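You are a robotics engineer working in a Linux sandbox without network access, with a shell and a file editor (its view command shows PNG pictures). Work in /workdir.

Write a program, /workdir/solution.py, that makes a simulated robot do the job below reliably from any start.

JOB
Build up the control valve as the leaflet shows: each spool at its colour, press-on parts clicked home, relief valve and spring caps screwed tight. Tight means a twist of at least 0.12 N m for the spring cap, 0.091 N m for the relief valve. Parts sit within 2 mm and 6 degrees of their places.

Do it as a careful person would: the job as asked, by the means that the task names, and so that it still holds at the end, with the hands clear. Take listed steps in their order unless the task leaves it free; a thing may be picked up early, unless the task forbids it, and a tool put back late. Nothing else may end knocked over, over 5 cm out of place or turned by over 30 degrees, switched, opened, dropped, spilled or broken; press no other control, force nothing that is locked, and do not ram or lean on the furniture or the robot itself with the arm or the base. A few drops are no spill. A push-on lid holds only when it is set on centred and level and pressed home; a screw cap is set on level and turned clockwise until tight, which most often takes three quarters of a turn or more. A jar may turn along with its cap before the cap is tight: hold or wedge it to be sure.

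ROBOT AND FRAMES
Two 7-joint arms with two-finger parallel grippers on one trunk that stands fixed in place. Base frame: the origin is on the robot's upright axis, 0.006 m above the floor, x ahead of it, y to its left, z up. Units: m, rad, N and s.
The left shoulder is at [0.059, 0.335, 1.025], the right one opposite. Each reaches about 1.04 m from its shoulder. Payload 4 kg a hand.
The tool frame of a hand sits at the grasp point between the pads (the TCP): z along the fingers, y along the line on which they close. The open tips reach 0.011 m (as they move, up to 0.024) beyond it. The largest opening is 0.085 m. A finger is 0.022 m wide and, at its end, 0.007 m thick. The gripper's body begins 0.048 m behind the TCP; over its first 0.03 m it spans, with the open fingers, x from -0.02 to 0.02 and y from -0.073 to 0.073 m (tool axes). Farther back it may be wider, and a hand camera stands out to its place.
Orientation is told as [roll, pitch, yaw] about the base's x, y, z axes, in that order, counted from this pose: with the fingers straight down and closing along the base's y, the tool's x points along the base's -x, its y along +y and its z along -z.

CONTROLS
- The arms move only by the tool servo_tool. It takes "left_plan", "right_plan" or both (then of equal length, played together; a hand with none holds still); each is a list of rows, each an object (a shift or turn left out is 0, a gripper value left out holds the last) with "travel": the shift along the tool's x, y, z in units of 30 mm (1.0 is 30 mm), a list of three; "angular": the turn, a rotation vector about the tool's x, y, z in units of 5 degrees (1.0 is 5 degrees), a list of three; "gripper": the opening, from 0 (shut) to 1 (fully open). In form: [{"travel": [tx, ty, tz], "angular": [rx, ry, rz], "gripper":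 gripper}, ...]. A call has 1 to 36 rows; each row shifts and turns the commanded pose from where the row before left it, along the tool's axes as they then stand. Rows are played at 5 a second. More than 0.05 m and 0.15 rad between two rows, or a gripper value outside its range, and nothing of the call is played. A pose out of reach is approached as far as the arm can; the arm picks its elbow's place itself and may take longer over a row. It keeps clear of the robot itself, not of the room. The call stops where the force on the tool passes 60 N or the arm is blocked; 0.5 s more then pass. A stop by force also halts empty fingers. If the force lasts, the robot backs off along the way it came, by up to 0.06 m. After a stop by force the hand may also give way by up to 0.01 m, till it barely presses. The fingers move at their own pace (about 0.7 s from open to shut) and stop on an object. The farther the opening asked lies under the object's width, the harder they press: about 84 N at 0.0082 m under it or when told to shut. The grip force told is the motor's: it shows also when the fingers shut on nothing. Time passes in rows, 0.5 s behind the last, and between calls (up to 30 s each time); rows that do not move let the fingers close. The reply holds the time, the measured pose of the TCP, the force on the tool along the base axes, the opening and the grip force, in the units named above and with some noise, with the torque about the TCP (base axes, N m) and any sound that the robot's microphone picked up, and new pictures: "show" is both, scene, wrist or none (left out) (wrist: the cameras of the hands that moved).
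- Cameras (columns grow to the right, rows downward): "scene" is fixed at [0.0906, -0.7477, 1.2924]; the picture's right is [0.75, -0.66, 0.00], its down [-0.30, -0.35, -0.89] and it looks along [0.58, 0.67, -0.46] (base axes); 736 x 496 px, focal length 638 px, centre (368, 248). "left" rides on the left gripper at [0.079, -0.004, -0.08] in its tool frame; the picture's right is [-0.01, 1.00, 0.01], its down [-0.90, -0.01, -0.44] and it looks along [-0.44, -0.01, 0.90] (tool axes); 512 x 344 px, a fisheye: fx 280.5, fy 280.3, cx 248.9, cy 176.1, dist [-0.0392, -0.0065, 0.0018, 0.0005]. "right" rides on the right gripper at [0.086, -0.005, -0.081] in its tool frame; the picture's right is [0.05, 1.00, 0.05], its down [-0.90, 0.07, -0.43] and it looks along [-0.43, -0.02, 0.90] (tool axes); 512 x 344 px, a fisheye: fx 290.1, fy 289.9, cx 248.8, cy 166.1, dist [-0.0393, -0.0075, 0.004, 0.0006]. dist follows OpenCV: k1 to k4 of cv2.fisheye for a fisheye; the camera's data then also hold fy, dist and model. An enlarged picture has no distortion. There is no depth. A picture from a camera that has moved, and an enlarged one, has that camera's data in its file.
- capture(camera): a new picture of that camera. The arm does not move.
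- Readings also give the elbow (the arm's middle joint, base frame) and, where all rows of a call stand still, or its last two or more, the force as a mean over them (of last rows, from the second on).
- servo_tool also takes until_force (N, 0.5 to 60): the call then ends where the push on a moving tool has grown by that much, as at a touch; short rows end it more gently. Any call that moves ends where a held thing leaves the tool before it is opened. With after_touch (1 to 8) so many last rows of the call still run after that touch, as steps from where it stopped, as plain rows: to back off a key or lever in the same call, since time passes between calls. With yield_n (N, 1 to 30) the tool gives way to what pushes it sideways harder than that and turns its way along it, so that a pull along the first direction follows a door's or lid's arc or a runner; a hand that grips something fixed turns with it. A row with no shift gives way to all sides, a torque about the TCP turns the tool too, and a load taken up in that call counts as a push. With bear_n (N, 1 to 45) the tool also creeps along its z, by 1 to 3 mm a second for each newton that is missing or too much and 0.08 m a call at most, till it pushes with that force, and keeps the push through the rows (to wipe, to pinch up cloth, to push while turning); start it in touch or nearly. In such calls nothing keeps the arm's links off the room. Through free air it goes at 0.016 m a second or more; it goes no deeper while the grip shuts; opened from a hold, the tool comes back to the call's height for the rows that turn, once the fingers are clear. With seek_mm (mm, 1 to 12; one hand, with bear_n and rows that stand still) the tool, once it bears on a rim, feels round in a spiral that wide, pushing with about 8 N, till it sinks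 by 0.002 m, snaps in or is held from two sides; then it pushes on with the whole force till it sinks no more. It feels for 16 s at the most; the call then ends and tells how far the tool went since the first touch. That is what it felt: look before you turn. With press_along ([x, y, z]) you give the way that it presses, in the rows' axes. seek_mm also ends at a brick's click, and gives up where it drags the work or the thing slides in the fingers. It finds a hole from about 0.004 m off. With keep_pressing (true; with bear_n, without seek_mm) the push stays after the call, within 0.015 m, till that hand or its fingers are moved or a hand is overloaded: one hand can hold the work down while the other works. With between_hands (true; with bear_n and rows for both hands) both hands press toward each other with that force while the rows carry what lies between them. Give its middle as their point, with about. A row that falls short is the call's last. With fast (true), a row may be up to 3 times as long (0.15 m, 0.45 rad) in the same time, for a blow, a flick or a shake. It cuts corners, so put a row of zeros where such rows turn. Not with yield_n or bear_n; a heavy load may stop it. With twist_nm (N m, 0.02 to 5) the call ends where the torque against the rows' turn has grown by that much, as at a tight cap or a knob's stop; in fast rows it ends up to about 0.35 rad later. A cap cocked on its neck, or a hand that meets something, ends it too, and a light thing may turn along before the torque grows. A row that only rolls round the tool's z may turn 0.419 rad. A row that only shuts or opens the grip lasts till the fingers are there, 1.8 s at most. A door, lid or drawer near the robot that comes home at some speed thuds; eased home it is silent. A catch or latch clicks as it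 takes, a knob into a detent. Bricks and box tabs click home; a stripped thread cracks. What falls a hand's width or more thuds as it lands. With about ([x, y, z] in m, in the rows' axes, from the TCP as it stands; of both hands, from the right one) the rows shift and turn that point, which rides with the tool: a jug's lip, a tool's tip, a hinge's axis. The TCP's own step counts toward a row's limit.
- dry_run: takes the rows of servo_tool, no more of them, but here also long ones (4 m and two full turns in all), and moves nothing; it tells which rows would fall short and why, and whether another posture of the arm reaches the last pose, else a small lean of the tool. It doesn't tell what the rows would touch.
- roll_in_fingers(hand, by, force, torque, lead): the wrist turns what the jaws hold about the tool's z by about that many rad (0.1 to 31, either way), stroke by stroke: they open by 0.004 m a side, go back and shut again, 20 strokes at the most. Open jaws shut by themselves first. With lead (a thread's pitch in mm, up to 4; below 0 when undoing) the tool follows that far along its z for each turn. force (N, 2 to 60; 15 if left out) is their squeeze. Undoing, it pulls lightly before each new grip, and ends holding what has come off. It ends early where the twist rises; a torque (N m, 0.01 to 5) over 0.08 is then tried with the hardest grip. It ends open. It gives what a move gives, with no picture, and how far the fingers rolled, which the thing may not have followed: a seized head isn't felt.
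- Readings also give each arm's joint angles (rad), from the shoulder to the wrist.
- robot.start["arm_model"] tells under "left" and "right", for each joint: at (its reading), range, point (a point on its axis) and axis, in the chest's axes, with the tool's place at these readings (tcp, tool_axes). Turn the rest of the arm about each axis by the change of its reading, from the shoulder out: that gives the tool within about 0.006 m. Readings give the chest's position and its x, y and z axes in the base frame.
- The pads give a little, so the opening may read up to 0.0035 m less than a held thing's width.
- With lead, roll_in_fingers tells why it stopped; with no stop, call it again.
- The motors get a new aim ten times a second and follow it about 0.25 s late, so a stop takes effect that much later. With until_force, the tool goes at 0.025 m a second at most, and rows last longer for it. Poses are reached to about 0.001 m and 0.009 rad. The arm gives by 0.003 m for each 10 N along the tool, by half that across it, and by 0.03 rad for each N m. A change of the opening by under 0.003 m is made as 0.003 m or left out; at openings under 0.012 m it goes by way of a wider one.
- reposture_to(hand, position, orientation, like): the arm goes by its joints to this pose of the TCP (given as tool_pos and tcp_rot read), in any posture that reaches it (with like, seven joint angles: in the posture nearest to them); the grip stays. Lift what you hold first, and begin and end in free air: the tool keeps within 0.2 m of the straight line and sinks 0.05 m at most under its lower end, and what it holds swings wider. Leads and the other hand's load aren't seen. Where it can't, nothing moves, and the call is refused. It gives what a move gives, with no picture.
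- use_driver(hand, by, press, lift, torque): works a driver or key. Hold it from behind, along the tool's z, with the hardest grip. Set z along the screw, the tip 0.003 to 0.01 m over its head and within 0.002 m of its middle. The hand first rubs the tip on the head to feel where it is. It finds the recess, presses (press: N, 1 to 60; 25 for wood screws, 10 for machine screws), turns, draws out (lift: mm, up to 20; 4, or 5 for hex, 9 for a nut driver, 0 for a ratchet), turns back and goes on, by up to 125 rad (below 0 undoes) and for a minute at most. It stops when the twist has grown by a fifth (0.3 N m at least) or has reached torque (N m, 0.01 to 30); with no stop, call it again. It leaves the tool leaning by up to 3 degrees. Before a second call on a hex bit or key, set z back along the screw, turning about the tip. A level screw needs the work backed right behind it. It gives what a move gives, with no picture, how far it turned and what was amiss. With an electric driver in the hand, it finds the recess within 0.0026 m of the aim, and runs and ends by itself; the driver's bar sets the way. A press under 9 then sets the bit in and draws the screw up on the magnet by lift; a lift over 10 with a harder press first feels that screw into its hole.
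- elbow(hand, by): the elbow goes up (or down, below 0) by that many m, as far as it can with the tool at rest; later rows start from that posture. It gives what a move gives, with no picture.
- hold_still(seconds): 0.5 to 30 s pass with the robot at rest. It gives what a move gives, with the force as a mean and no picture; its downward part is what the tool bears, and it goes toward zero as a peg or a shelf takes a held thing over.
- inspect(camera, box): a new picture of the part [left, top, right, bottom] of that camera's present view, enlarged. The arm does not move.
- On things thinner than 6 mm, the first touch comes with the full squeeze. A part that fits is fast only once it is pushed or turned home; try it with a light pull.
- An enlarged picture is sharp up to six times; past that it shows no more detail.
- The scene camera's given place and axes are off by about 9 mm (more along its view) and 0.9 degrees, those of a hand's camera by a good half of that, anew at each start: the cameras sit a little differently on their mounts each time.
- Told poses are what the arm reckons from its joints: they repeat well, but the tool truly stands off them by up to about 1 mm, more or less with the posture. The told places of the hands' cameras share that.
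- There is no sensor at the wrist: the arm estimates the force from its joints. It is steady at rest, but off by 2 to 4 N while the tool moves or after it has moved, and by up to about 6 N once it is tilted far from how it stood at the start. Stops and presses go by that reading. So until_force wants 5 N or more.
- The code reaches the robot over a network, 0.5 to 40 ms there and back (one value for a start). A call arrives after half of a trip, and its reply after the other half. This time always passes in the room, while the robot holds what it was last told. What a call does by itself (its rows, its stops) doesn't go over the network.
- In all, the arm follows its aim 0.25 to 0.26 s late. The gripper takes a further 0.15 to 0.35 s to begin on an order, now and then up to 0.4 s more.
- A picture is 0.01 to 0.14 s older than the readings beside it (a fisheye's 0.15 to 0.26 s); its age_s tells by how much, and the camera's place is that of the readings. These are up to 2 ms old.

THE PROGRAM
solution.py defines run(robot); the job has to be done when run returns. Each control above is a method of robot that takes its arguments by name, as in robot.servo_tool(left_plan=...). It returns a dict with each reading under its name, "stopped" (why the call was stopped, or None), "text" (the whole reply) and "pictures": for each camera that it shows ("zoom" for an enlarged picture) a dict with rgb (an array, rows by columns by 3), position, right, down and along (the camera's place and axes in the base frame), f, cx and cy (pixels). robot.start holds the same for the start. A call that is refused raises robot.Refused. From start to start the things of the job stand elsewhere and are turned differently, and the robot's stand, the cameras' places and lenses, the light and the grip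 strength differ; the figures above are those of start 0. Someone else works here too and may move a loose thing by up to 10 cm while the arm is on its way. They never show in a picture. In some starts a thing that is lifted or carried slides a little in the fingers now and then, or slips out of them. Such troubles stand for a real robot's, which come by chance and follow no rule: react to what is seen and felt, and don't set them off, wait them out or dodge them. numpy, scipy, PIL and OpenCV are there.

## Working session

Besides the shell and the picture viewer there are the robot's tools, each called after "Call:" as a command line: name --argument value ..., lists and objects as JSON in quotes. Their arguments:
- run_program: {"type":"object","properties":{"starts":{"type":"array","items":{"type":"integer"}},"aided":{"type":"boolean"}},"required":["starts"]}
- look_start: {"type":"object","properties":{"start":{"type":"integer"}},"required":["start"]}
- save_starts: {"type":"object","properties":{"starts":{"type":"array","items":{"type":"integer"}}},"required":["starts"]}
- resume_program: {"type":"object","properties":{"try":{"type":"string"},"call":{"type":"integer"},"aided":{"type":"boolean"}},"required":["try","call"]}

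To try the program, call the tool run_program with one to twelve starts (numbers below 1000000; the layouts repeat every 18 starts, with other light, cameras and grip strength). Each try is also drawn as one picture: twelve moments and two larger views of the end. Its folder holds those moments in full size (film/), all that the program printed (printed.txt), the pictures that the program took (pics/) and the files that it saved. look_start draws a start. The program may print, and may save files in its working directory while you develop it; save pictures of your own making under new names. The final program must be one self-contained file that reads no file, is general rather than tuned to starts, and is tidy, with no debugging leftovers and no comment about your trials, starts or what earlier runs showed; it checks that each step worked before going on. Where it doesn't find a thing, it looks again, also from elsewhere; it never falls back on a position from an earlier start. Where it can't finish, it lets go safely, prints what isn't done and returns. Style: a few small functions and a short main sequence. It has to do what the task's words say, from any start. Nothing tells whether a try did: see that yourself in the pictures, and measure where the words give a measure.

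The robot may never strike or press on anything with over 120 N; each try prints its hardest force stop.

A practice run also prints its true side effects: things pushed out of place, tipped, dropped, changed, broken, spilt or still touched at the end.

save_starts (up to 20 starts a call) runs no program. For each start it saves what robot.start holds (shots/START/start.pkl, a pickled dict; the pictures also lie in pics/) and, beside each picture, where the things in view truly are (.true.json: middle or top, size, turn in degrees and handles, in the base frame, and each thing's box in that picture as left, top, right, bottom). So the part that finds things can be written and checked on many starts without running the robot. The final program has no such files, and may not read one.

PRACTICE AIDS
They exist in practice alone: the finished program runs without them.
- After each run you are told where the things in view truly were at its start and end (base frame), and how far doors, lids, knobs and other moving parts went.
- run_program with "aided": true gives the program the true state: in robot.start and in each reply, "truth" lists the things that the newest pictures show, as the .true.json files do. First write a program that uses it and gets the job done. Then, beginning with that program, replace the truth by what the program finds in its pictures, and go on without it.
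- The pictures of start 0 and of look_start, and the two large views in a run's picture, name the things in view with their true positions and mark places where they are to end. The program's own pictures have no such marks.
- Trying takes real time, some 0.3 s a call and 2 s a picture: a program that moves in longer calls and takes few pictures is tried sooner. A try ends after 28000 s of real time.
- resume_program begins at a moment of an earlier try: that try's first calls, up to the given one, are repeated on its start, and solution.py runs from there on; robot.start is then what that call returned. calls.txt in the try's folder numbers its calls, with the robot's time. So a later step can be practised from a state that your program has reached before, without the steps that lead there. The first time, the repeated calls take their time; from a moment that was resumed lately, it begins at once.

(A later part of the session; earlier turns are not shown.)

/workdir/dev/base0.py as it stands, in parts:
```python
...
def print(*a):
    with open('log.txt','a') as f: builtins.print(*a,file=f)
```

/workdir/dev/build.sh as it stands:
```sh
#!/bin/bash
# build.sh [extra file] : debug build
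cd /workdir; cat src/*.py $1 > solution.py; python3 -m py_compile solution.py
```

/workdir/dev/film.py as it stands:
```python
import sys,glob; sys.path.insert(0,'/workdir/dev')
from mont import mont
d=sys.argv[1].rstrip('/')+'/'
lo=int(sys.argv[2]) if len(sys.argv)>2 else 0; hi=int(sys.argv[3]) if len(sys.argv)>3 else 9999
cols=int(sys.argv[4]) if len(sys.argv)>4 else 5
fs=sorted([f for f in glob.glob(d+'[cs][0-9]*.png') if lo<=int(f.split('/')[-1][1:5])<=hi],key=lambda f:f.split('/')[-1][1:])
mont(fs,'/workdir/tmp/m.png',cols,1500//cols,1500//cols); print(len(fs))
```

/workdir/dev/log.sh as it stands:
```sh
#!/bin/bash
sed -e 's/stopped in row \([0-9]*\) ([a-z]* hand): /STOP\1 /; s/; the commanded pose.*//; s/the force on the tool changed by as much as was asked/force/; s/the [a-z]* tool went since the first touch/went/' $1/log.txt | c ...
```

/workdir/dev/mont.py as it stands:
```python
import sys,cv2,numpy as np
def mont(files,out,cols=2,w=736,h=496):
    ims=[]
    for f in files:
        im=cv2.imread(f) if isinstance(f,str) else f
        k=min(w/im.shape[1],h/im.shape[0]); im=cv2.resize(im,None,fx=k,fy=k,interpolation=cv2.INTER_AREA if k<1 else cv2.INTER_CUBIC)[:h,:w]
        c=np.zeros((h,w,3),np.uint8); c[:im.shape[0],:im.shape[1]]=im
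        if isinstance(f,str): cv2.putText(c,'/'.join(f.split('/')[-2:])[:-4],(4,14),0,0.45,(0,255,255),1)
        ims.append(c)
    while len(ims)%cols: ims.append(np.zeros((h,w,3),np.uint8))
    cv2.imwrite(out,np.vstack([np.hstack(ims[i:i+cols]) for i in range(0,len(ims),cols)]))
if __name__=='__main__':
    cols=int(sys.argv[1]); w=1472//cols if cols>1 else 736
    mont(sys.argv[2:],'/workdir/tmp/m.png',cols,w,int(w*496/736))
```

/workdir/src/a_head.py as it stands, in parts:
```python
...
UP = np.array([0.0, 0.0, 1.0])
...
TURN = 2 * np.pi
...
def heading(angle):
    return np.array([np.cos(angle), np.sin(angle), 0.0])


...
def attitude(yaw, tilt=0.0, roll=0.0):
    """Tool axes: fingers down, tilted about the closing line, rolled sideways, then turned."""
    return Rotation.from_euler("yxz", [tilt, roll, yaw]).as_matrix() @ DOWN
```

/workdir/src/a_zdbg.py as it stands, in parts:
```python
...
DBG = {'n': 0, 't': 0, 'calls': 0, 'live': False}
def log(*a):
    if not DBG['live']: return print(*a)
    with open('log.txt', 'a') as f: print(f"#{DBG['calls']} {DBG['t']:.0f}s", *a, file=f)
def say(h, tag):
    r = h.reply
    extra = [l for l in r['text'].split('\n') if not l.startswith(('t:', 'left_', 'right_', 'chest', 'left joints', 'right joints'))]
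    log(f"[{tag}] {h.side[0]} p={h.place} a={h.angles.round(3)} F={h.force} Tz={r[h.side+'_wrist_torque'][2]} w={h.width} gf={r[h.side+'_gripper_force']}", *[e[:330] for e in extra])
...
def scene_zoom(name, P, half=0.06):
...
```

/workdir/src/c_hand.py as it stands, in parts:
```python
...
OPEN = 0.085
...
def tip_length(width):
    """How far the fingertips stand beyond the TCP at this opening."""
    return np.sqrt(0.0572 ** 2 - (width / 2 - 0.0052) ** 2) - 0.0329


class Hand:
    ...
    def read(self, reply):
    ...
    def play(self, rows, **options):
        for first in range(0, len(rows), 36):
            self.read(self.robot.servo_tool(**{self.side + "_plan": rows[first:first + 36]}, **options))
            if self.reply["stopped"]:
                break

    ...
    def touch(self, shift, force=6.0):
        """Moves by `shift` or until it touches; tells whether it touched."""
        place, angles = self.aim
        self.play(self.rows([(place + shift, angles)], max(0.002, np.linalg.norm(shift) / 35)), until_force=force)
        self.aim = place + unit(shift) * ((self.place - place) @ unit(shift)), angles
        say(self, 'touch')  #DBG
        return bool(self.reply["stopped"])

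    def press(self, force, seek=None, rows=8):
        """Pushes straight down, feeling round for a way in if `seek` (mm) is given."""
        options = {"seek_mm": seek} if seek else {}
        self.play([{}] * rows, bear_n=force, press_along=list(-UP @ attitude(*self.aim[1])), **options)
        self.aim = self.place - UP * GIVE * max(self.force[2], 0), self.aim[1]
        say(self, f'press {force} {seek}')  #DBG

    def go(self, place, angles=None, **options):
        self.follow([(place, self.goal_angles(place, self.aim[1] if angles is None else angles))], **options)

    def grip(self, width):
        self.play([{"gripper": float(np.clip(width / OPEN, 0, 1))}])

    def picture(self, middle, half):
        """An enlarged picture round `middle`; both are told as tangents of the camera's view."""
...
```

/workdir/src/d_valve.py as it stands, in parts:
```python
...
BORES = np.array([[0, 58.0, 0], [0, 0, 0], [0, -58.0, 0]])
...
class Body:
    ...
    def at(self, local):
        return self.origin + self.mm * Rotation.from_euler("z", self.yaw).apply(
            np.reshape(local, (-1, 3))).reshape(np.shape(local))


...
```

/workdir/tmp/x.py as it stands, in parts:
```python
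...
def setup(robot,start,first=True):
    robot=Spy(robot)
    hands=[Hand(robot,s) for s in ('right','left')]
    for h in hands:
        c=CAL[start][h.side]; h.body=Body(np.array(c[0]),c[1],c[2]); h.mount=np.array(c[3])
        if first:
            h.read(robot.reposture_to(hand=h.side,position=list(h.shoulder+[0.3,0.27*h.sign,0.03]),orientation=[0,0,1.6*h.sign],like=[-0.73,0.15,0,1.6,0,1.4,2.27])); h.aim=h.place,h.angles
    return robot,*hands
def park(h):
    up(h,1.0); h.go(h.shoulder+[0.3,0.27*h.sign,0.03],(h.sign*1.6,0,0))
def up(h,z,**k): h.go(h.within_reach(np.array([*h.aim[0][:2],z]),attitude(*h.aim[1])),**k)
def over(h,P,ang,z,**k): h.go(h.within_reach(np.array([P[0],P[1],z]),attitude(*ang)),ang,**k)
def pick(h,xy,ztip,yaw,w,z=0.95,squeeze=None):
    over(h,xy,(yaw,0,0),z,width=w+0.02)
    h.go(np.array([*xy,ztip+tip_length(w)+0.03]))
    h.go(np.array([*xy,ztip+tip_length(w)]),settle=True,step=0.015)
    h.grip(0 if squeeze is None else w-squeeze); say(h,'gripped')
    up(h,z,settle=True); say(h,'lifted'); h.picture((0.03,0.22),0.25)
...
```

View /workdir/tmp/m.png

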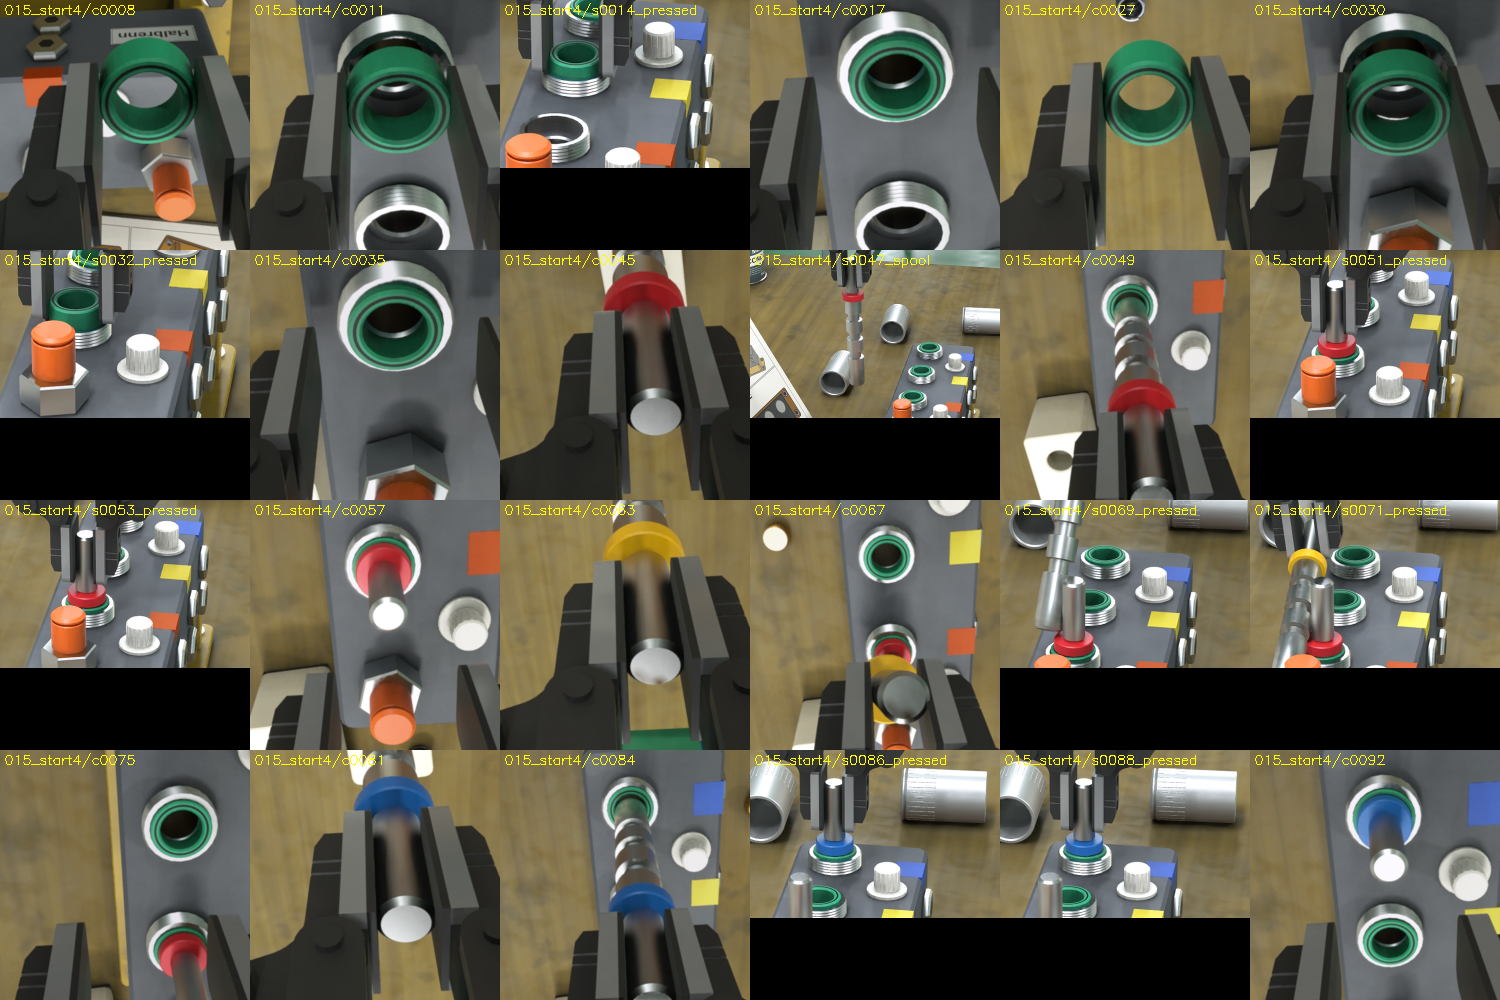

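```bash
cd /workdir && tail -3 runs/015_start4/calls.txt; cat > tmp/e7.py <<'EOF'
def tr(name,z=0.79):
    T=[t for t in DBG.get('truth',[]) if name in t['name'] and t['centre'][2]>z]
    for t in T: log('   T',t['name'],t['centre'],t['foot_top_z'],t['tilt'],t['yaw'])
def run(robot):
    robot,R,L=setup(robot,4,False); T=0.732; mm=0.001082
    h=L; yaw=h.body.yaw+h.sign*np.pi/2
    for xy,bore,off in (((0.586,0.248),0,0.0025),((0.562,0.417),2,0)):
        pick(h,xy,T+12*mm,0.5,18.5*mm,z=0.97,squeeze=0.003)
        P=h.body.at(BORES[bore]+[0,0,50.2])+[off,0,0]; zg=12*mm+tip_length(18*mm)
        over(h,P,(yaw,0,0),0.97); h.go(P+(zg+0.004)*UP,settle=True); say(h,'above'); h.picture((0.03,0.2),0.25); tr('centring')
        log('zero at',P[2]+zg)
        h.touch(-0.048*UP); tr('centring')
        if h.place[2]>P[2]+zg-0.005: h.press(8,seek=4); h.touch(-0.04*UP)
        scene_zoom('pressed',P,0.05); tr('centring')
        h.grip(0.035); up(h,0.96,settle=True);  h.picture((0.03,0.05),0.25); tr('centring')
    park(L)
    h=R; yaw=h.body.yaw+h.sign*np.pi/2
    for xy,bore,off in (((0.467,-0.035),0,0.002),((0.396,-0.322),2,0)):
        pick(h,xy,T+3*mm,-0.2 if bore==0 else yaw,20*mm,z=0.97)
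        P=h.body.at(BORES[bore]+[0,0,50.2])+[0,off,0]; zg=3*mm+tip_length(20*mm)
        over(h,P,(yaw,0,0),0.97); h.go(P+(zg+0.004)*UP,settle=True); say(h,'above'); h.picture((0.03,0.2),0.25); tr('retainer')
        log('zero at',P[2]+zg)
        h.touch(-0.02*UP); tr('retainer')
        if h.place[2]>P[2]+zg-0.004: h.press(8,seek=4); h.touch(-0.02*UP)
        scene_zoom('pressed',P,0.05); tr('retainer')
        h.grip(0.035); h.go(P+0.032*UP,settle=True);  h.picture((0.03,0.15),0.25); tr('retainer')
        h.grip(0); h.touch(-0.02*UP)
        for f in (15,25,35,45):
            if 'heard' in h.reply: break
            h.press(f)
        scene_zoom('pressed',P,0.05); tr('retainer')
        up(h,0.97)
    # cap
    C=np.array([0.704,-0.218,0.752]); a=-heading(np.radians(82)); yaw=np.radians(262); t=np.radians(55)
    over(h,C,(yaw,0,0),0.95,width=0.07,settle=True); h.picture((0.03,-0.1),0.35)
    A=attitude(yaw,t); G=C+0.008*a-A[:,2]*0.008
    h.go(G+0.08*UP,(yaw,t,0)); h.go(G,settle=True,step=0.015); h.grip(0); say(h,'cap')
    up(h,0.85,settle=True); h.picture((0.03,0.25),0.35)
    S=np.array([0.5,-0.3,T+30.5*mm]); t2=t-np.pi/2; B=attitude(yaw,t2); G=S+0.008*UP-B[:,2]*0.008
    h.go(G+0.08*UP,(yaw,t2,0)); h.go(G+0.006*UP,settle=True); h.touch(-0.015*UP); scene_zoom('stood',S,0.12); tr('spring cap',0)
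    h.grip(0.07); up(h,0.87); h.picture((0.03,0.0),0.35); tr('spring cap',0)
    yaw=h.body.yaw+h.sign*np.pi/2
    pick(h,S[:2],T+40*mm,yaw,37*mm,z=1.0)
    P=h.body.at(BORES[2]+[0,0,8.5]); zg=40*mm+tip_length(37*mm)
    over(h,P,(yaw,0,0),1.0,settle=True); h.picture((0.03,0.1),0.35); h.go(P+(zg+0.012)*UP,settle=True,step=0.015); say(h,'above'); h.picture((0.03,0.1),0.35); tr('spring cap')
    log('zero at',P[2]+zg)
    h.touch(-0.03*UP); scene_zoom('on',P+0.03*UP,0.06); tr('spring cap')
    for i in range(2):
        h.read(robot.roll_in_fingers(hand=h.side,by=30,force=20,torque=0.2,lead=1.6)); say(h,'roll'); scene_zoom('rolled',P+0.03*UP,0.06); tr('spring cap')
        if h.reply['stopped']: break
    h.aim=h.place,h.angles
    up(h,0.98,settle=True);h.picture((0.03,0.0),0.35)
EOF
cat tmp/xlib.py tmp/e7.py > tmp/x.py; dev/build.sh tmp/x.py
```

```text
204 416.0 s servo_tool
205 417.3 s servo_tool
206 417.3 s inspect
```

Call:
resume_program --try "015_start4" --call 205 --aided true

```text
start 4: the program crashed; ended at 547 s after 93 calls; force stops 0; side effects: none; picture: runs/016_start4/film.png
truly, at the start (base frame, m): red-collared spool middle [0.669, 0.227, 0.808], turned 7.0 degrees; centring spring middle [0.562, 0.417, 0.746], turned 116.0 degrees; yellow-collared spool middle [0.673, 0.335, 0.808], turned 116.0 degrees; centring spring middle [0.826, 0.373, 0.746], turned 51.0 degrees; blue-collared spool middle [0.671, 0.281, 0.808], turned -20.0 degrees; centring spring middle [0.586, 0.248, 0.746], turned -47.0 degrees; port plug middle [0.58, -0.187, 0.745], turned -144.0 degrees; port plug middle [0.621, -0.31, 0.745], turned 57.0 degrees; relief valve middle [0.668, 0.173, 0.812], turned -154.0 degrees; tamper cap middle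 [0.393, -0.281, 0.743], turned 164.0 degrees; spool seal middle [0.553, 0.345, 0.738], turned 17.0 degrees; spool seal middle [0.474, 0.092, 0.738], turned -133.0 degrees; spool seal middle [0.41, -0.086, 0.738], turned -43.0 degrees; spring retainer middle [0.669, -0.025, 0.739], turned 174.0 degrees; spring retainer middle [0.467, -0.035, 0.739], turned 68.0 degrees; spring retainer middle [0.396, -0.322, 0.739], turned -61.0 degrees
truly, at the end (base frame, m): red-collared spool middle [0.586, 0.033, 0.829], turned 11.0 degrees; centring spring middle [0.573, -0.092, 0.877], turned 171.0 degrees; yellow-collared spool middle [0.736, 0.002, 0.743], turned 174.0 degrees; centring spring middle [0.826, 0.373, 0.746], turned 51.0 degrees; blue-collared spool middle [0.572, -0.092, 0.829], turned -19.0 degrees; centring spring middle [0.586, 0.033, 0.877], turned 10.0 degrees; port plug middle [0.54, -0.057, 0.85], turned -144.0 degrees; port plug middle [0.555, 0.068, 0.85], turned 57.0 degrees; relief valve middle [0.594, 0.095, 0.844], turned 10.0 degrees; tamper cap middle [0.594, 0.095, 0.872], turned 163.0 degrees; spool seal middle [0.587, 0.033, 0.851], turned 22.0 degrees; spool seal middle [0.579, -0.03, 0.851], turned -43.0 degrees; spool seal middle [0.572, -0.092, 0.851], turned -45.0 degrees; spring retainer middle [0.7, -0.144, 0.739], turned -173.0 degrees; spring retainer middle [0.586, 0.033, 0.898], turned -17.0 degrees; spring retainer middle [0.573, -0.092, 0.898], turned -62.0 degrees
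Traceback (most recent call last):
  File "solution.py", line 474, in run
    pick(h,S[:2],T+40*mm,yaw,37*mm,z=1.0)
    ~~~~^^^^^^^^^^^^^^^^^^^^^^^^^^^^^^^^^
  File "solution.py", line 426, in pick
    up(h,z,settle=True); say(h,'lifted'); h.picture((0.03,0.22),0.25)
    ~~^^^^^^^^^^^^^^^^^
  File "solution.py", line 419, in up
    def up(h,z,**k): h.go(h.within_reach(np.array([*h.aim[0][:2],z]),attitude(*h.aim[1])),**k)
                     ~~~~^^^^^^^^^^^^^^^^^^^^^^^^^^^^^^^^^^^^^^^^^^^^^^^^^^^^^^^^^^^^^^^^^^^^^
  File "solution.py", line 269, in go
    self.follow([(place, self.goal_angles(place, self.aim[1] if angles is None else angles))], **options)
    ~~~~~~~~~~~^^^^^^^^^^^^^^^^^^^^^^^^^^^^^^^^^^^^^^^^^^^^^^^^^^^^^^^^^^^^^^^^^^^^^^^^^^^^^^^^^^^^^^^^^^
  File "solution.py", line 251, in follow
    raise Trouble(f"the {self.side} arm was stopped on its way")
<run_path>.Trouble: the right arm was stopped on its way
```

```bash
cd /workdir && d=$(ls -d runs/* | tail -1); dev/log.sh $d; python3 dev/film.py $d 0 9999 6
```

```text
#6 424s [gripped] l p=[0.5855 0.2488 0.7703] a=[0.503 0.    0.002] F=[-0.2  1.5  0.8] Tz=0.07 w=0.0192 gf=16.9
#7 427s [lifted] l p=[0.5854 0.248  0.9711] a=[0.503 0.    0.002] F=[0.5 1.2 0.1] Tz=-0.03 w=0.0192 gf=17.0
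#10 430s [above] l p=[0.5893 0.0325 0.9414] a=[ 1.45  -0.007 -0.002] F=[ 0.1  1.2 -1.2] Tz=0.06 w=0.0192 gf=17.1
#11 430s    T centring spring [0.59, 0.033, 0.918] [0.904, 0.932] 1 8.0
#11 430s zero at 0.9370354432261656
#12 432s [touch] l p=[0.5896 0.0323 0.9378] a=[ 1.45  -0.007 -0.002] F=[-0.5  0.  -0.6] Tz=0.1 w=0.0192 gf=17.3 STOP6 force
#12 432s    T centring spring [0.59, 0.032, 0.914] [0.9, 0.928] 1 8.0
#13 438s [press 8 4] l p=[0.5855 0.0331 0.9006] a=[ 1.45  -0.002 -0.002] F=[0.4 1.3 0.2] Tz=0.04 w=0.0192 gf=17.8 went: [-0.0041, 0.0011, -0.037] STOP8 it sank and bears again, or is held from two sides
#14 440s [touch] l p=[0.5855 0.033  0.9006] a=[ 1.45  -0.002 -0.002] F=[0.2 1.4 0.5] Tz=0.04 w=0.0192 gf=17.8 STOP4 force
#16 440s    T centring spring [0.586, 0.033, 0.877] [0.863, 0.891] 0 10.0
#19 442s    T centring spring [0.586, 0.033, 0.877] [0.863, 0.891] 0 10.0
#23 449s [gripped] l p=[0.563  0.4171 0.7695] a=[ 0.494 -0.002 -0.001] F=[ 1.1  2.2 -0.1] Tz=-0.02 w=0.0201 gf=17.3
#24 451s [lifted] l p=[0.5619 0.4176 0.9707] a=[ 0.494 -0.002 -0.001] F=[1.1 1.7 0.5] Tz=0.04 w=0.0201 gf=16.7
#27 456s [above] l p=[ 0.5727 -0.092   0.9409] a=[ 1.449 -0.002  0.   ] F=[-1.   1.9  0.1] Tz=-0.06 w=0.0201 gf=17.3
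#28 456s    T centring spring [0.573, -0.093, 0.918] [0.904, 0.932] 0 171.0
#28 456s    T centring spring [0.586, 0.033, 0.877] [0.863, 0.891] 0 10.0
#28 456s zero at 0.9370354432261656
#29 461s [touch] l p=[ 0.5719 -0.0917  0.9002] a=[ 1.457 -0.002  0.   ] F=[0.5 2.1 1.1] Tz=0.05 w=0.0201 gf=17.2 STOP25 force
#29 461s    T centring spring [0.572, -0.092, 0.877] [0.863, 0.891] 0 171.0
#29 461s    T centring spring [0.586, 0.033, 0.877] [0.863, 0.891] 0 10.0
#30 461s    T centring spring [0.572, -0.092, 0.877] [0.863, 0.891] 0 171.0
#30 461s    T centring spring [0.586, 0.033, 0.877] [0.863, 0.891] 0 10.0
#33 464s    T centring spring [0.573, -0.092, 0.877] [0.863, 0.891] 0 171.0
#33 464s    T centring spring [0.586, 0.033, 0.877] [0.863, 0.891] 0 10.0
#39 478s [gripped] r p=[ 0.4667 -0.0359  0.7594] a=[ 6.081 -0.002  0.   ] F=[ 1.7  1.2 -1.4] Tz=0.32 w=0.0213 gf=36.6
#40 480s [lifted] r p=[ 0.4668 -0.0359  0.9701] a=[6.081 0.    0.   ] F=[ 1.   0.1 -0.8] Tz=0.29 w=0.0213 gf=37.0
#43 484s [above] r p=[0.587  0.0327 0.9312] a=[4.597 0.002 0.   ] F=[ 0.3  0.2 -2.4] Tz=0.23 w=0.0213 gf=36.9
#44 484s    T spring retainer [0.586, 0.033, 0.911] [0.904, 0.917] 0 -17.0
#44 484s zero at 0.9274905030558906
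#45 487s [touch] r p=[0.587  0.0329 0.9199] a=[4.597 0.002 0.   ] F=[ 0.8 -0.6 -1.5] Tz=0.22 w=0.0213 gf=37.2 STOP10 force
#45 487s    T spring retainer [0.586, 0.033, 0.899] [0.893, 0.906] 0 -17.0
#46 487s    T spring retainer [0.586, 0.033, 0.899] [0.893, 0.906] 0 -17.0
#49 489s    T spring retainer [0.586, 0.033, 0.899] [0.893, 0.906] 0 -17.0
#51 492s [touch] r p=[0.5876 0.0334 0.93  ] a=[4.597 0.    0.   ] F=[ 0.9  0.7 -0.6] Tz=0.16 w=0.0 gf=28.4 STOP6 force
#52 494s [press 15 None] r p=[0.5877 0.0334 0.9297] a=[4.595 0.003 0.005] F=[-3.4 -2.3 14.8] Tz=0.17 w=0.0 gf=27.0
#53 496s [press 25 None] r p=[0.5873 0.0332 0.9288] a=[4.595 0.003 0.009] F=[-5.4 -4.1 25. ] Tz=0.11 w=0.0 gf=26.9 heard: snap
#54 496s    T spring retainer [0.586, 0.033, 0.898] [0.891, 0.905] 0 -17.0
#55 497s [follow miss 5.2] r p=[0.587 0.033 0.965] a=[4.597 0.002 0.002] F=[ 0.5  1.6 -0.6] Tz=0.37 w=0.0 gf=27.9
#59 504s [gripped] r p=[ 0.397  -0.3231  0.7601] a=[ 4.599 -0.001 -0.002] F=[ 1.1  1.9 -1.3] Tz=0.14 w=0.0213 gf=36.9
#60 507s [lifted] r p=[ 0.3969 -0.3223  0.9711] a=[ 4.599 -0.001 -0.002] F=[ 0.9  1.1 -2.3] Tz=0.22 w=0.0213 gf=36.5
#63 510s [above] r p=[ 0.5736 -0.093   0.9314] a=[ 4.599 -0.001 -0.002] F=[ 1.   0.8 -1.2] Tz=0.27 w=0.0213 gf=36.8
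#64 510s    T spring retainer [0.586, 0.033, 0.898] [0.892, 0.904] 0 -17.0
#64 510s    T spring retainer [0.573, -0.092, 0.91] [0.903, 0.916] 0 -62.0
#64 510s zero at 0.9274905030558906
#65 513s [touch] r p=[ 0.5733 -0.0933  0.9206] a=[ 4.599 -0.001 -0.002] F=[ 0.5 -0.2 -0.3] Tz=0.5 w=0.0213 gf=36.6 STOP10 force
#65 513s    T spring retainer [0.586, 0.033, 0.898] [0.892, 0.904] 0 -17.0
#65 513s    T spring retainer [0.573, -0.092, 0.899] [0.893, 0.906] 0 -62.0
#66 513s    T spring retainer [0.586, 0.033, 0.898] [0.892, 0.904] 0 -17.0
#66 513s    T spring retainer [0.573, -0.092, 0.899] [0.893, 0.906] 0 -62.0
#69 515s    T spring retainer [0.586, 0.033, 0.898] [0.892, 0.904] 0 -17.0
#69 515s    T spring retainer [0.573, -0.092, 0.899] [0.893, 0.906] 0 -62.0
#71 518s [touch] r p=[ 0.5736 -0.0929  0.9298] a=[ 4.599 -0.001 -0.003] F=[ 1.3  0.  -1.3] Tz=0.17 w=0.0 gf=26.6 STOP5 force
#72 520s [press 15 None] r p=[ 0.5737 -0.093   0.9288] a=[ 4.599 -0.002  0.002] F=[-3.1 -2.6 14.6] Tz=0.25 w=0.0 gf=26.9 heard: snap
#73 520s    T spring retainer [0.586, 0.033, 0.898] [0.892, 0.904] 0 -17.0
#73 520s    T spring retainer [0.573, -0.092, 0.898] [0.891, 0.905] 1 -62.0
#74 521s [follow miss 2.8] r p=[ 0.5731 -0.0934  0.9678] a=[ 4.597 -0.002  0.004] F=[ 0.1  0.1 -1.7] Tz=0.12 w=0.0 gf=28.2
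#79 529s [cap] r p=[ 0.702  -0.2322  0.7565] a=[ 4.572  0.96  -0.007] F=[ 0.1 -0.9  0. ] Tz=0.09 w=0.0399 gf=36.9
#84 537s [touch] r p=[ 0.5006 -0.2958  0.7788] a=[ 4.572 -0.611  0.004] F=[1.6 1.8 0.7] Tz=0.08 w=0.0399 gf=36.2 STOP7 force
#92 546s [gripped] r p=[ 0.4993 -0.3     0.7979] a=[4.597 0.    0.   ] F=[ 0.   0.1 -0.7] Tz=0.1 w=0.0399 gf=36.4
#93 547s [follow miss 58.1] r p=[ 0.4995 -0.2997  0.9424] a=[ 4.595  0.    -0.004] F=[ 0.4  1.1 -0.6] Tz=0.14 w=0.0065 gf=1.7 STOP5 the held thing left the tool
22
```

View /workdir/tmp/m.png

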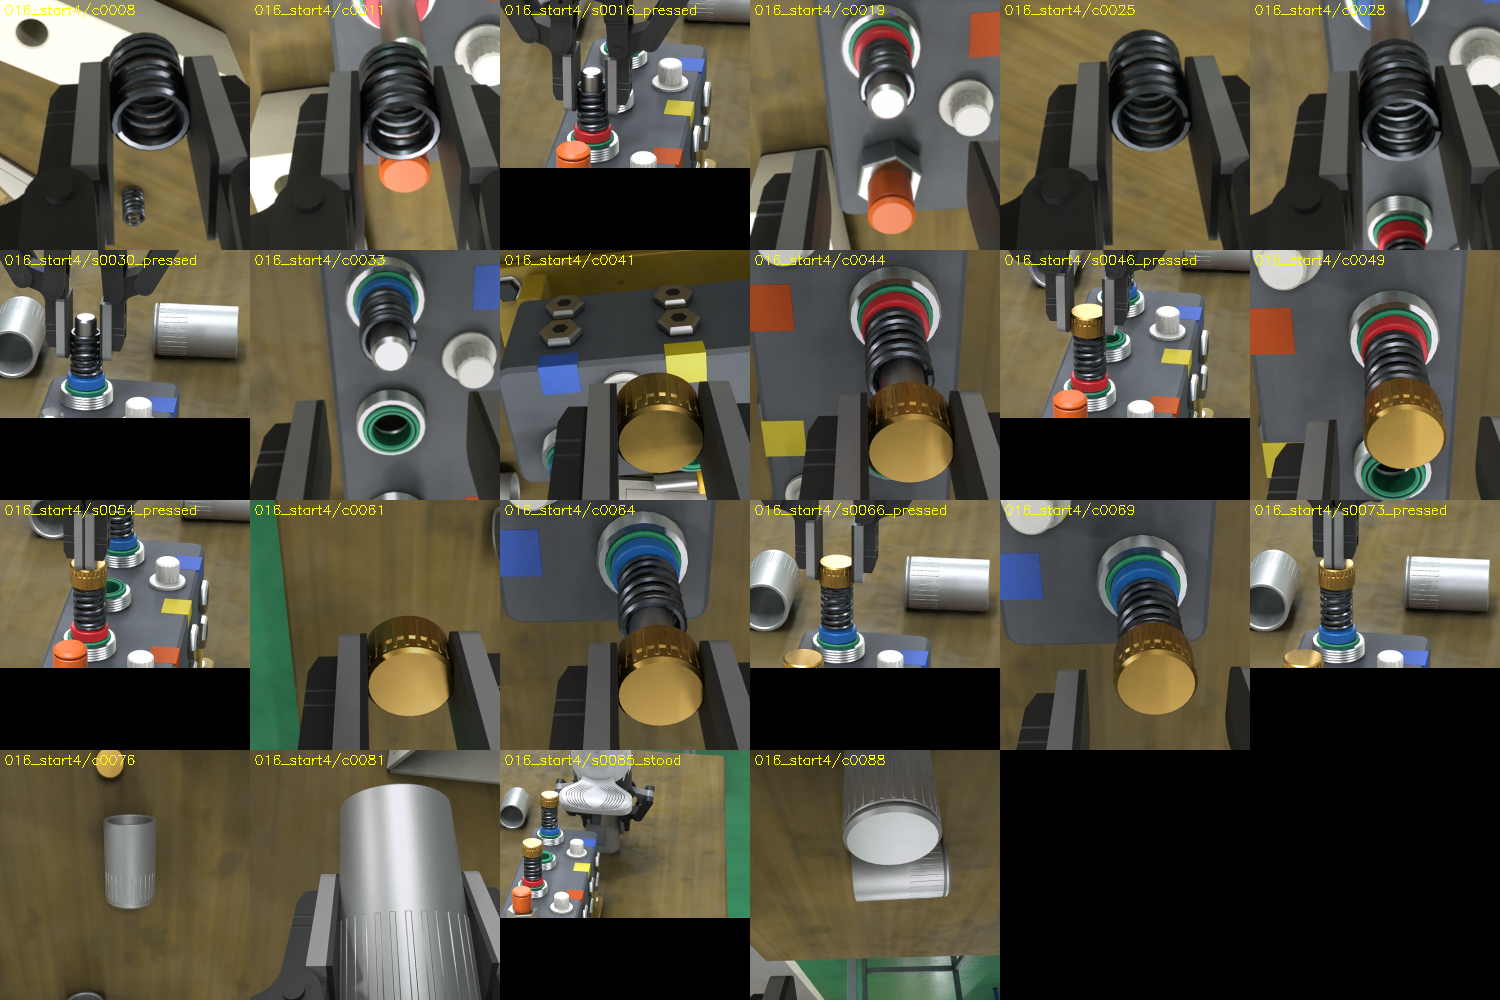

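```bash
cd /workdir; ls runs/016_start4/film; tail -6 runs/016_start4/calls.txt; python3 -c "
import cv2; im=cv2.imread('runs/016_start4/film.png'); print(im.shape); h=im.shape[0]; cv2.imwrite('tmp/m.png', im[int(h*0.58):])"
```

```text
00_282s.png
01_297s.png
02_331s.png
03_349s.png
04_368s.png
05_388s.png
06_438s.png
07_440s.png
08_464s.png
09_489s.png
10_543s.png
11_547s.png
293 539.8 s inspect
294 541.3 s servo_tool
295 542.8 s servo_tool
296 544.3 s servo_tool
297 545.9 s servo_tool
298 547.3 s servo_tool
(1000, 1280, 3)
```

View /workdir/tmp/m.png

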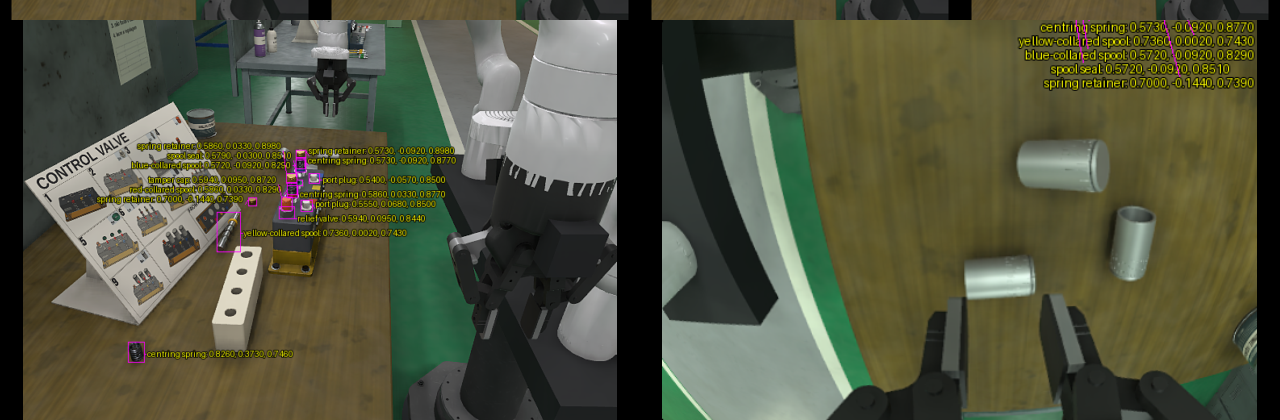

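```bash
cd /workdir && cat > tmp/e8.py <<'EOF'
def tr(name,z=0.79):
    T=[t for t in DBG.get('truth',[]) if name in t['name'] and t['centre'][2]>z]
    for t in T: log('   T',t['name'],t['centre'],t['foot_top_z'],t['tilt'],t['yaw'])
def run(robot):
    robot,R,L=setup(robot,4,False); T=0.732; mm=0.001082
    h=R; yaw=h.body.yaw+h.sign*np.pi/2
    try: up(h,1.0,settle=True)
    except Trouble:
        log(h.reply['text'][-300:])
        for i in range(3):
            h.picture((0,-0.3),0.8); h.play([{}]*2); say(h,'wait')
        return
    P=h.body.at(BORES[2]+[0,0,8.5]); zg=40*mm+tip_length(37*mm)
    over(h,P,(yaw,0,0),1.0,settle=True); h.picture((0.03,0.1),0.35); h.go(P+(zg+0.012)*UP,settle=True,step=0.015); say(h,'above'); h.picture((0.03,0.1),0.35); tr('spring cap')
    log('zero at',P[2]+zg)
    h.touch(-0.03*UP); scene_zoom('on',P+0.03*UP,0.06); tr('spring cap')
    for i in range(2):
        h.read(robot.roll_in_fingers(hand=h.side,by=30,force=20,torque=0.2,lead=1.6)); say(h,'roll'); scene_zoom('rolled',P+0.03*UP,0.06); tr('spring cap')
        if h.reply['stopped']: break
    h.aim=h.place,h.angles
    up(h,0.98,settle=True);h.picture((0.03,0.0),0.35)
EOF
cat tmp/xlib.py tmp/e8.py > tmp/x.py; dev/build.sh tmp/x.py
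```

```text
(no output)
```

Call:
resume_program --try "016_start4" --call 297 --aided true

```text
start 4: the program ran to its end; ended at 663 s after 16 calls; force stops 0; side effects: none; picture: runs/017_start4/film.png
truly, at the start (base frame, m): red-collared spool middle [0.669, 0.227, 0.808], turned 7.0 degrees; centring spring middle [0.562, 0.417, 0.746], turned 116.0 degrees; yellow-collared spool middle [0.673, 0.335, 0.808], turned 116.0 degrees; centring spring middle [0.826, 0.373, 0.746], turned 51.0 degrees; blue-collared spool middle [0.671, 0.281, 0.808], turned -20.0 degrees; centring spring middle [0.586, 0.248, 0.746], turned -47.0 degrees; port plug middle [0.58, -0.187, 0.745], turned -144.0 degrees; port plug middle [0.621, -0.31, 0.745], turned 57.0 degrees; relief valve middle [0.668, 0.173, 0.812], turned -154.0 degrees; tamper cap middle [0.393, -0.281, 0.743], turned 164.0 degrees; spool seal middle [0.553, 0.345, 0.738], turned 17.0 degrees; spool seal middle [0.474, 0.092, 0.738], turned -133.0 degrees; spool seal middle [0.41, -0.086, 0.738], turned -43.0 degrees; spring retainer middle [0.669, -0.025, 0.739], turned 174.0 degrees; spring retainer middle [0.467, -0.035, 0.739], turned 68.0 degrees; spring retainer middle [0.396, -0.322, 0.739], turned -61.0 degrees
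truly, at the end (base frame, m): red-collared spool middle [0.586, 0.033, 0.829], turned 11.0 degrees; yellow-collared spool middle [0.736, 0.002, 0.743], turned 174.0 degrees; centring spring middle [0.826, 0.373, 0.746], turned 51.0 degrees; centring spring middle [0.586, 0.033, 0.877], turned 10.0 degrees; port plug middle [0.54, -0.057, 0.85], turned -144.0 degrees; port plug middle [0.555, 0.068, 0.85], turned 57.0 degrees; relief valve middle [0.594, 0.095, 0.844], turned 10.0 degrees; tamper cap middle [0.594, 0.095, 0.872], turned 163.0 degrees; spool seal middle [0.587, 0.033, 0.851], turned 22.0 degrees; spool seal middle [0.579, -0.03, 0.851], turned -43.0 degrees; spring retainer middle [0.7, -0.144, 0.739], turned -173.0 degrees; spring retainer middle [0.586, 0.033, 0.898], turned -17.0 degrees; spring cap middle [0.572, -0.092, 0.879], turned -111.0 degrees; spring cap middle [0.637, -0.387, 0.752], turned 86.0 degrees; spring cap middle [0.499, -0.404, 0.752], turned 177.0 degrees; valve leaflet middle [0.877, 0.072, 0.865], turned -107.0 degrees
```

```bash
cd /workdir && d=$(ls -d runs/* | tail -1); dev/log.sh $d; python3 dev/film.py $d 0 9999 4
```

```text
#6 553s [above] r p=[ 0.5736 -0.0926  0.9327] a=[ 4.599 -0.002  0.   ] F=[ 1.3 -0.1 -0.6] Tz=0.15 w=0.0399 gf=36.1
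#7 553s    T spring cap [0.573, -0.091, 0.901] [0.868, 0.934] 0 82.0
#7 553s zero at 0.9207586428072889
#8 556s [touch] r p=[ 0.5729 -0.0931  0.9181] a=[ 4.599 -0.005 -0.012] F=[-2.6  0.7  0.6] Tz=0.23 w=0.0399 gf=36.6 STOP9 force
#10 556s    T spring cap [0.572, -0.092, 0.885] [0.852, 0.918] 0 83.0
#11 622s [roll] r p=[ 0.5729 -0.0925  0.9135] a=[0.222 0.005 0.01 ] F=[-0.2  1.1 -1. ] Tz=0.23 w=0.06 gf=0.1 fingers rolled: 16.93 strokes: 6
#12 622s    T spring cap [0.572, -0.092, 0.88] [0.848, 0.913] 0 -168.0
#13 662s [roll] r p=[ 0.5721 -0.0923  0.9117] a=[ 2.128 -0.01  -0.004] F=[ 0.5 -0.7 -1.2] Tz=0.2 w=0.0597 gf=0.1 fingers rolled: 5.009 strokes: 4 stopped: the twist at the wrist rose to the torque asked for
#14 662s    T spring cap [0.572, -0.092, 0.879] [0.846, 0.912] 0 -111.0
6
```

View /workdir/tmp/m.png

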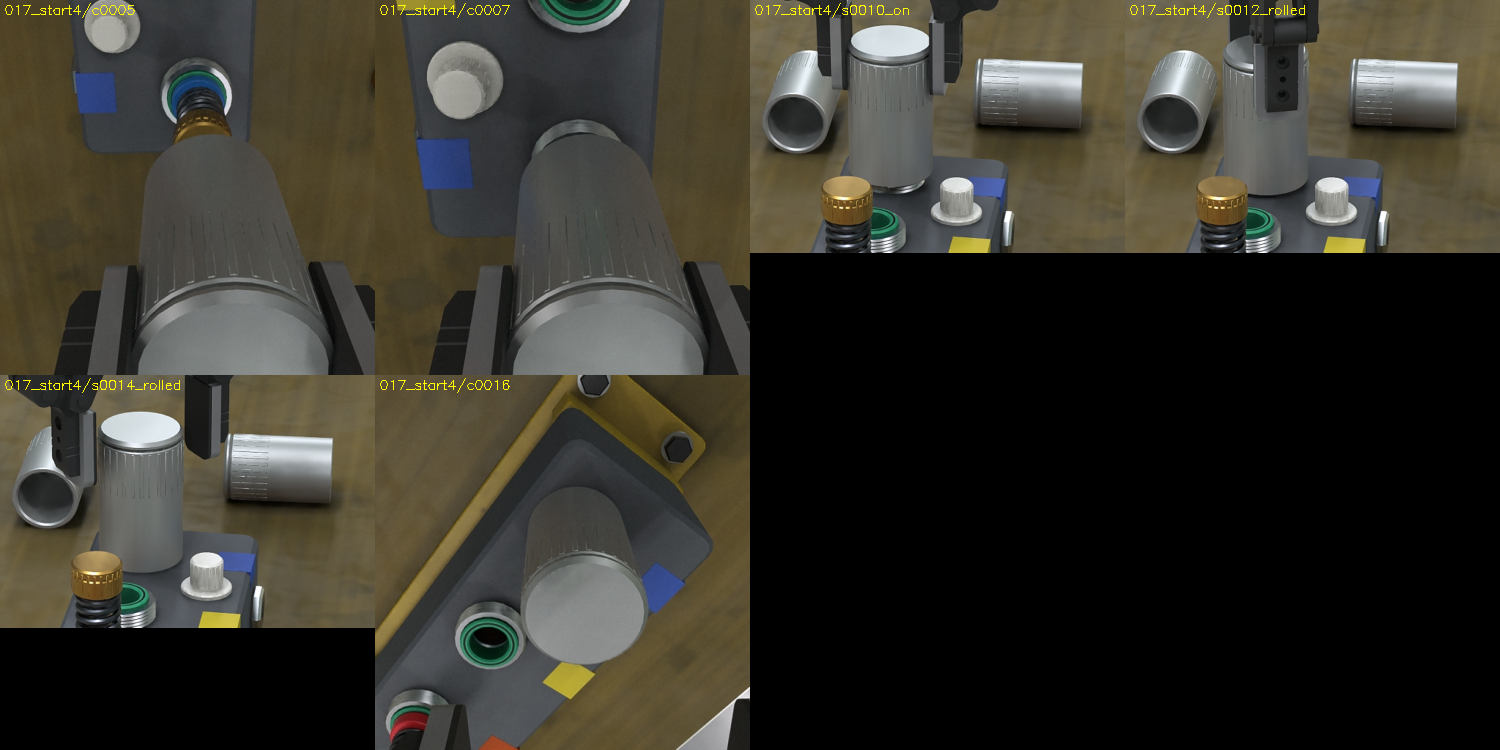

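```bash
cd /workdir && tail -12 runs/017_start4/calls.txt | head -6; cat > tmp/e9.py <<'EOF'
def tr(name,z=0.79):
    T=[t for t in DBG.get('truth',[]) if name in t['name'] and t['centre'][2]>z]
    for t in T: log('   T',t['name'],t['centre'],t['foot_top_z'],t['tilt'],t['yaw'])
def run(robot):
    robot,R,L=setup(robot,4,False); T=0.732; mm=0.001082
    h=R; w=h.width
    def turn(a,step=0.41,lead=1.5*mm):
        n=int(abs(a)/step)+1
        return [{'angular':[0,0,np.degrees(a/n)/5],'travel':[0,0,lead*a/n/TURN/0.03]}]*n
    g=lambda x:[{'gripper':x/OPEN}]
    def show(tag):
        say(h,tag); log('    j7',h.reply['right_joint angles'][6]); robot.capture(camera='right'); tr('spring cap')
    show('start')
    j=h.reply['right_joint angles'][6]
    h.play(turn(0.5)); show('dir')
    sgn=np.sign(h.reply['right_joint angles'][6]-j)
    for i in range(7):
        j=h.reply['right_joint angles'][6]*sgn
        h.play(g(w+0.006)+turn(-2.6-j,lead=0)+g(w-0.003)); say(h,'back')
        h.play(turn(5.0) if i<4 else turn(3.0,0.1),twist_nm=0.1); show('fwd')
        if h.reply['stopped'] and i>=4: break
    h.grip(0)
    for i in range(22):
        h.play(turn(0.1,0.06)+[{}]*2); show('creep')
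    h.grip(w+0.006); show('open')
EOF
cat tmp/xlib.py tmp/e9.py > tmp/x.py; dev/build.sh tmp/x.py
```

```text
302 551.2 s inspect
303 553.3 s servo_tool
304 553.3 s inspect
305 555.7 s servo_tool
306 555.7 s capture
307 555.7 s inspect
```

Call:
resume_program --try "017_start4" --call 305 --aided true

```text
start 4: the program ran to its end; ended at 620 s after 70 calls; force stops 0; side effects: the hand isn't clear of sv spring; picture: runs/018_start4/film.png
truly, at the start (base frame, m): red-collared spool middle [0.669, 0.227, 0.808], turned 7.0 degrees; centring spring middle [0.562, 0.417, 0.746], turned 116.0 degrees; yellow-collared spool middle [0.673, 0.335, 0.808], turned 116.0 degrees; centring spring middle [0.826, 0.373, 0.746], turned 51.0 degrees; blue-collared spool middle [0.671, 0.281, 0.808], turned -20.0 degrees; centring spring middle [0.586, 0.248, 0.746], turned -47.0 degrees; port plug middle [0.58, -0.187, 0.745], turned -144.0 degrees; port plug middle [0.621, -0.31, 0.745], turned 57.0 degrees; relief valve middle [0.668, 0.173, 0.812], turned -154.0 degrees; tamper cap middle [0.393, -0.281, 0.743], turned 164.0 degrees; spool seal middle [0.553, 0.345, 0.738], turned 17.0 degrees; spool seal middle [0.474, 0.092, 0.738], turned -133.0 degrees; spool seal middle [0.41, -0.086, 0.738], turned -43.0 degrees; spring retainer middle [0.669, -0.025, 0.739], turned 174.0 degrees; spring retainer middle [0.467, -0.035, 0.739], turned 68.0 degrees; spring retainer middle [0.396, -0.322, 0.739], turned -61.0 degrees
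truly, at the end (base frame, m): red-collared spool middle [0.586, 0.033, 0.829], turned 11.0 degrees; yellow-collared spool middle [0.736, 0.002, 0.743], turned 174.0 degrees; centring spring middle [0.826, 0.373, 0.746], turned 51.0 degrees; centring spring middle [0.586, 0.033, 0.877], turned 10.0 degrees; port plug middle [0.54, -0.057, 0.85], turned -144.0 degrees; port plug middle [0.555, 0.068, 0.85], turned 57.0 degrees; relief valve middle [0.594, 0.095, 0.844], turned 10.0 degrees; tamper cap middle [0.594, 0.095, 0.872], turned 163.0 degrees; spool seal middle [0.587, 0.033, 0.851], turned 22.0 degrees; spool seal middle [0.579, -0.03, 0.851], turned -43.0 degrees; spring retainer middle [0.7, -0.144, 0.739], turned -173.0 degrees; spring retainer middle [0.586, 0.033, 0.898], turned -17.0 degrees; spring cap middle [0.572, -0.092, 0.883], turned -8.0 degrees; spring cap middle [0.637, -0.387, 0.752], turned 86.0 degrees; spring cap middle [0.499, -0.404, 0.752], turned 177.0 degrees; valve leaflet middle [0.877, 0.072, 0.865], turned -107.0 degrees
```

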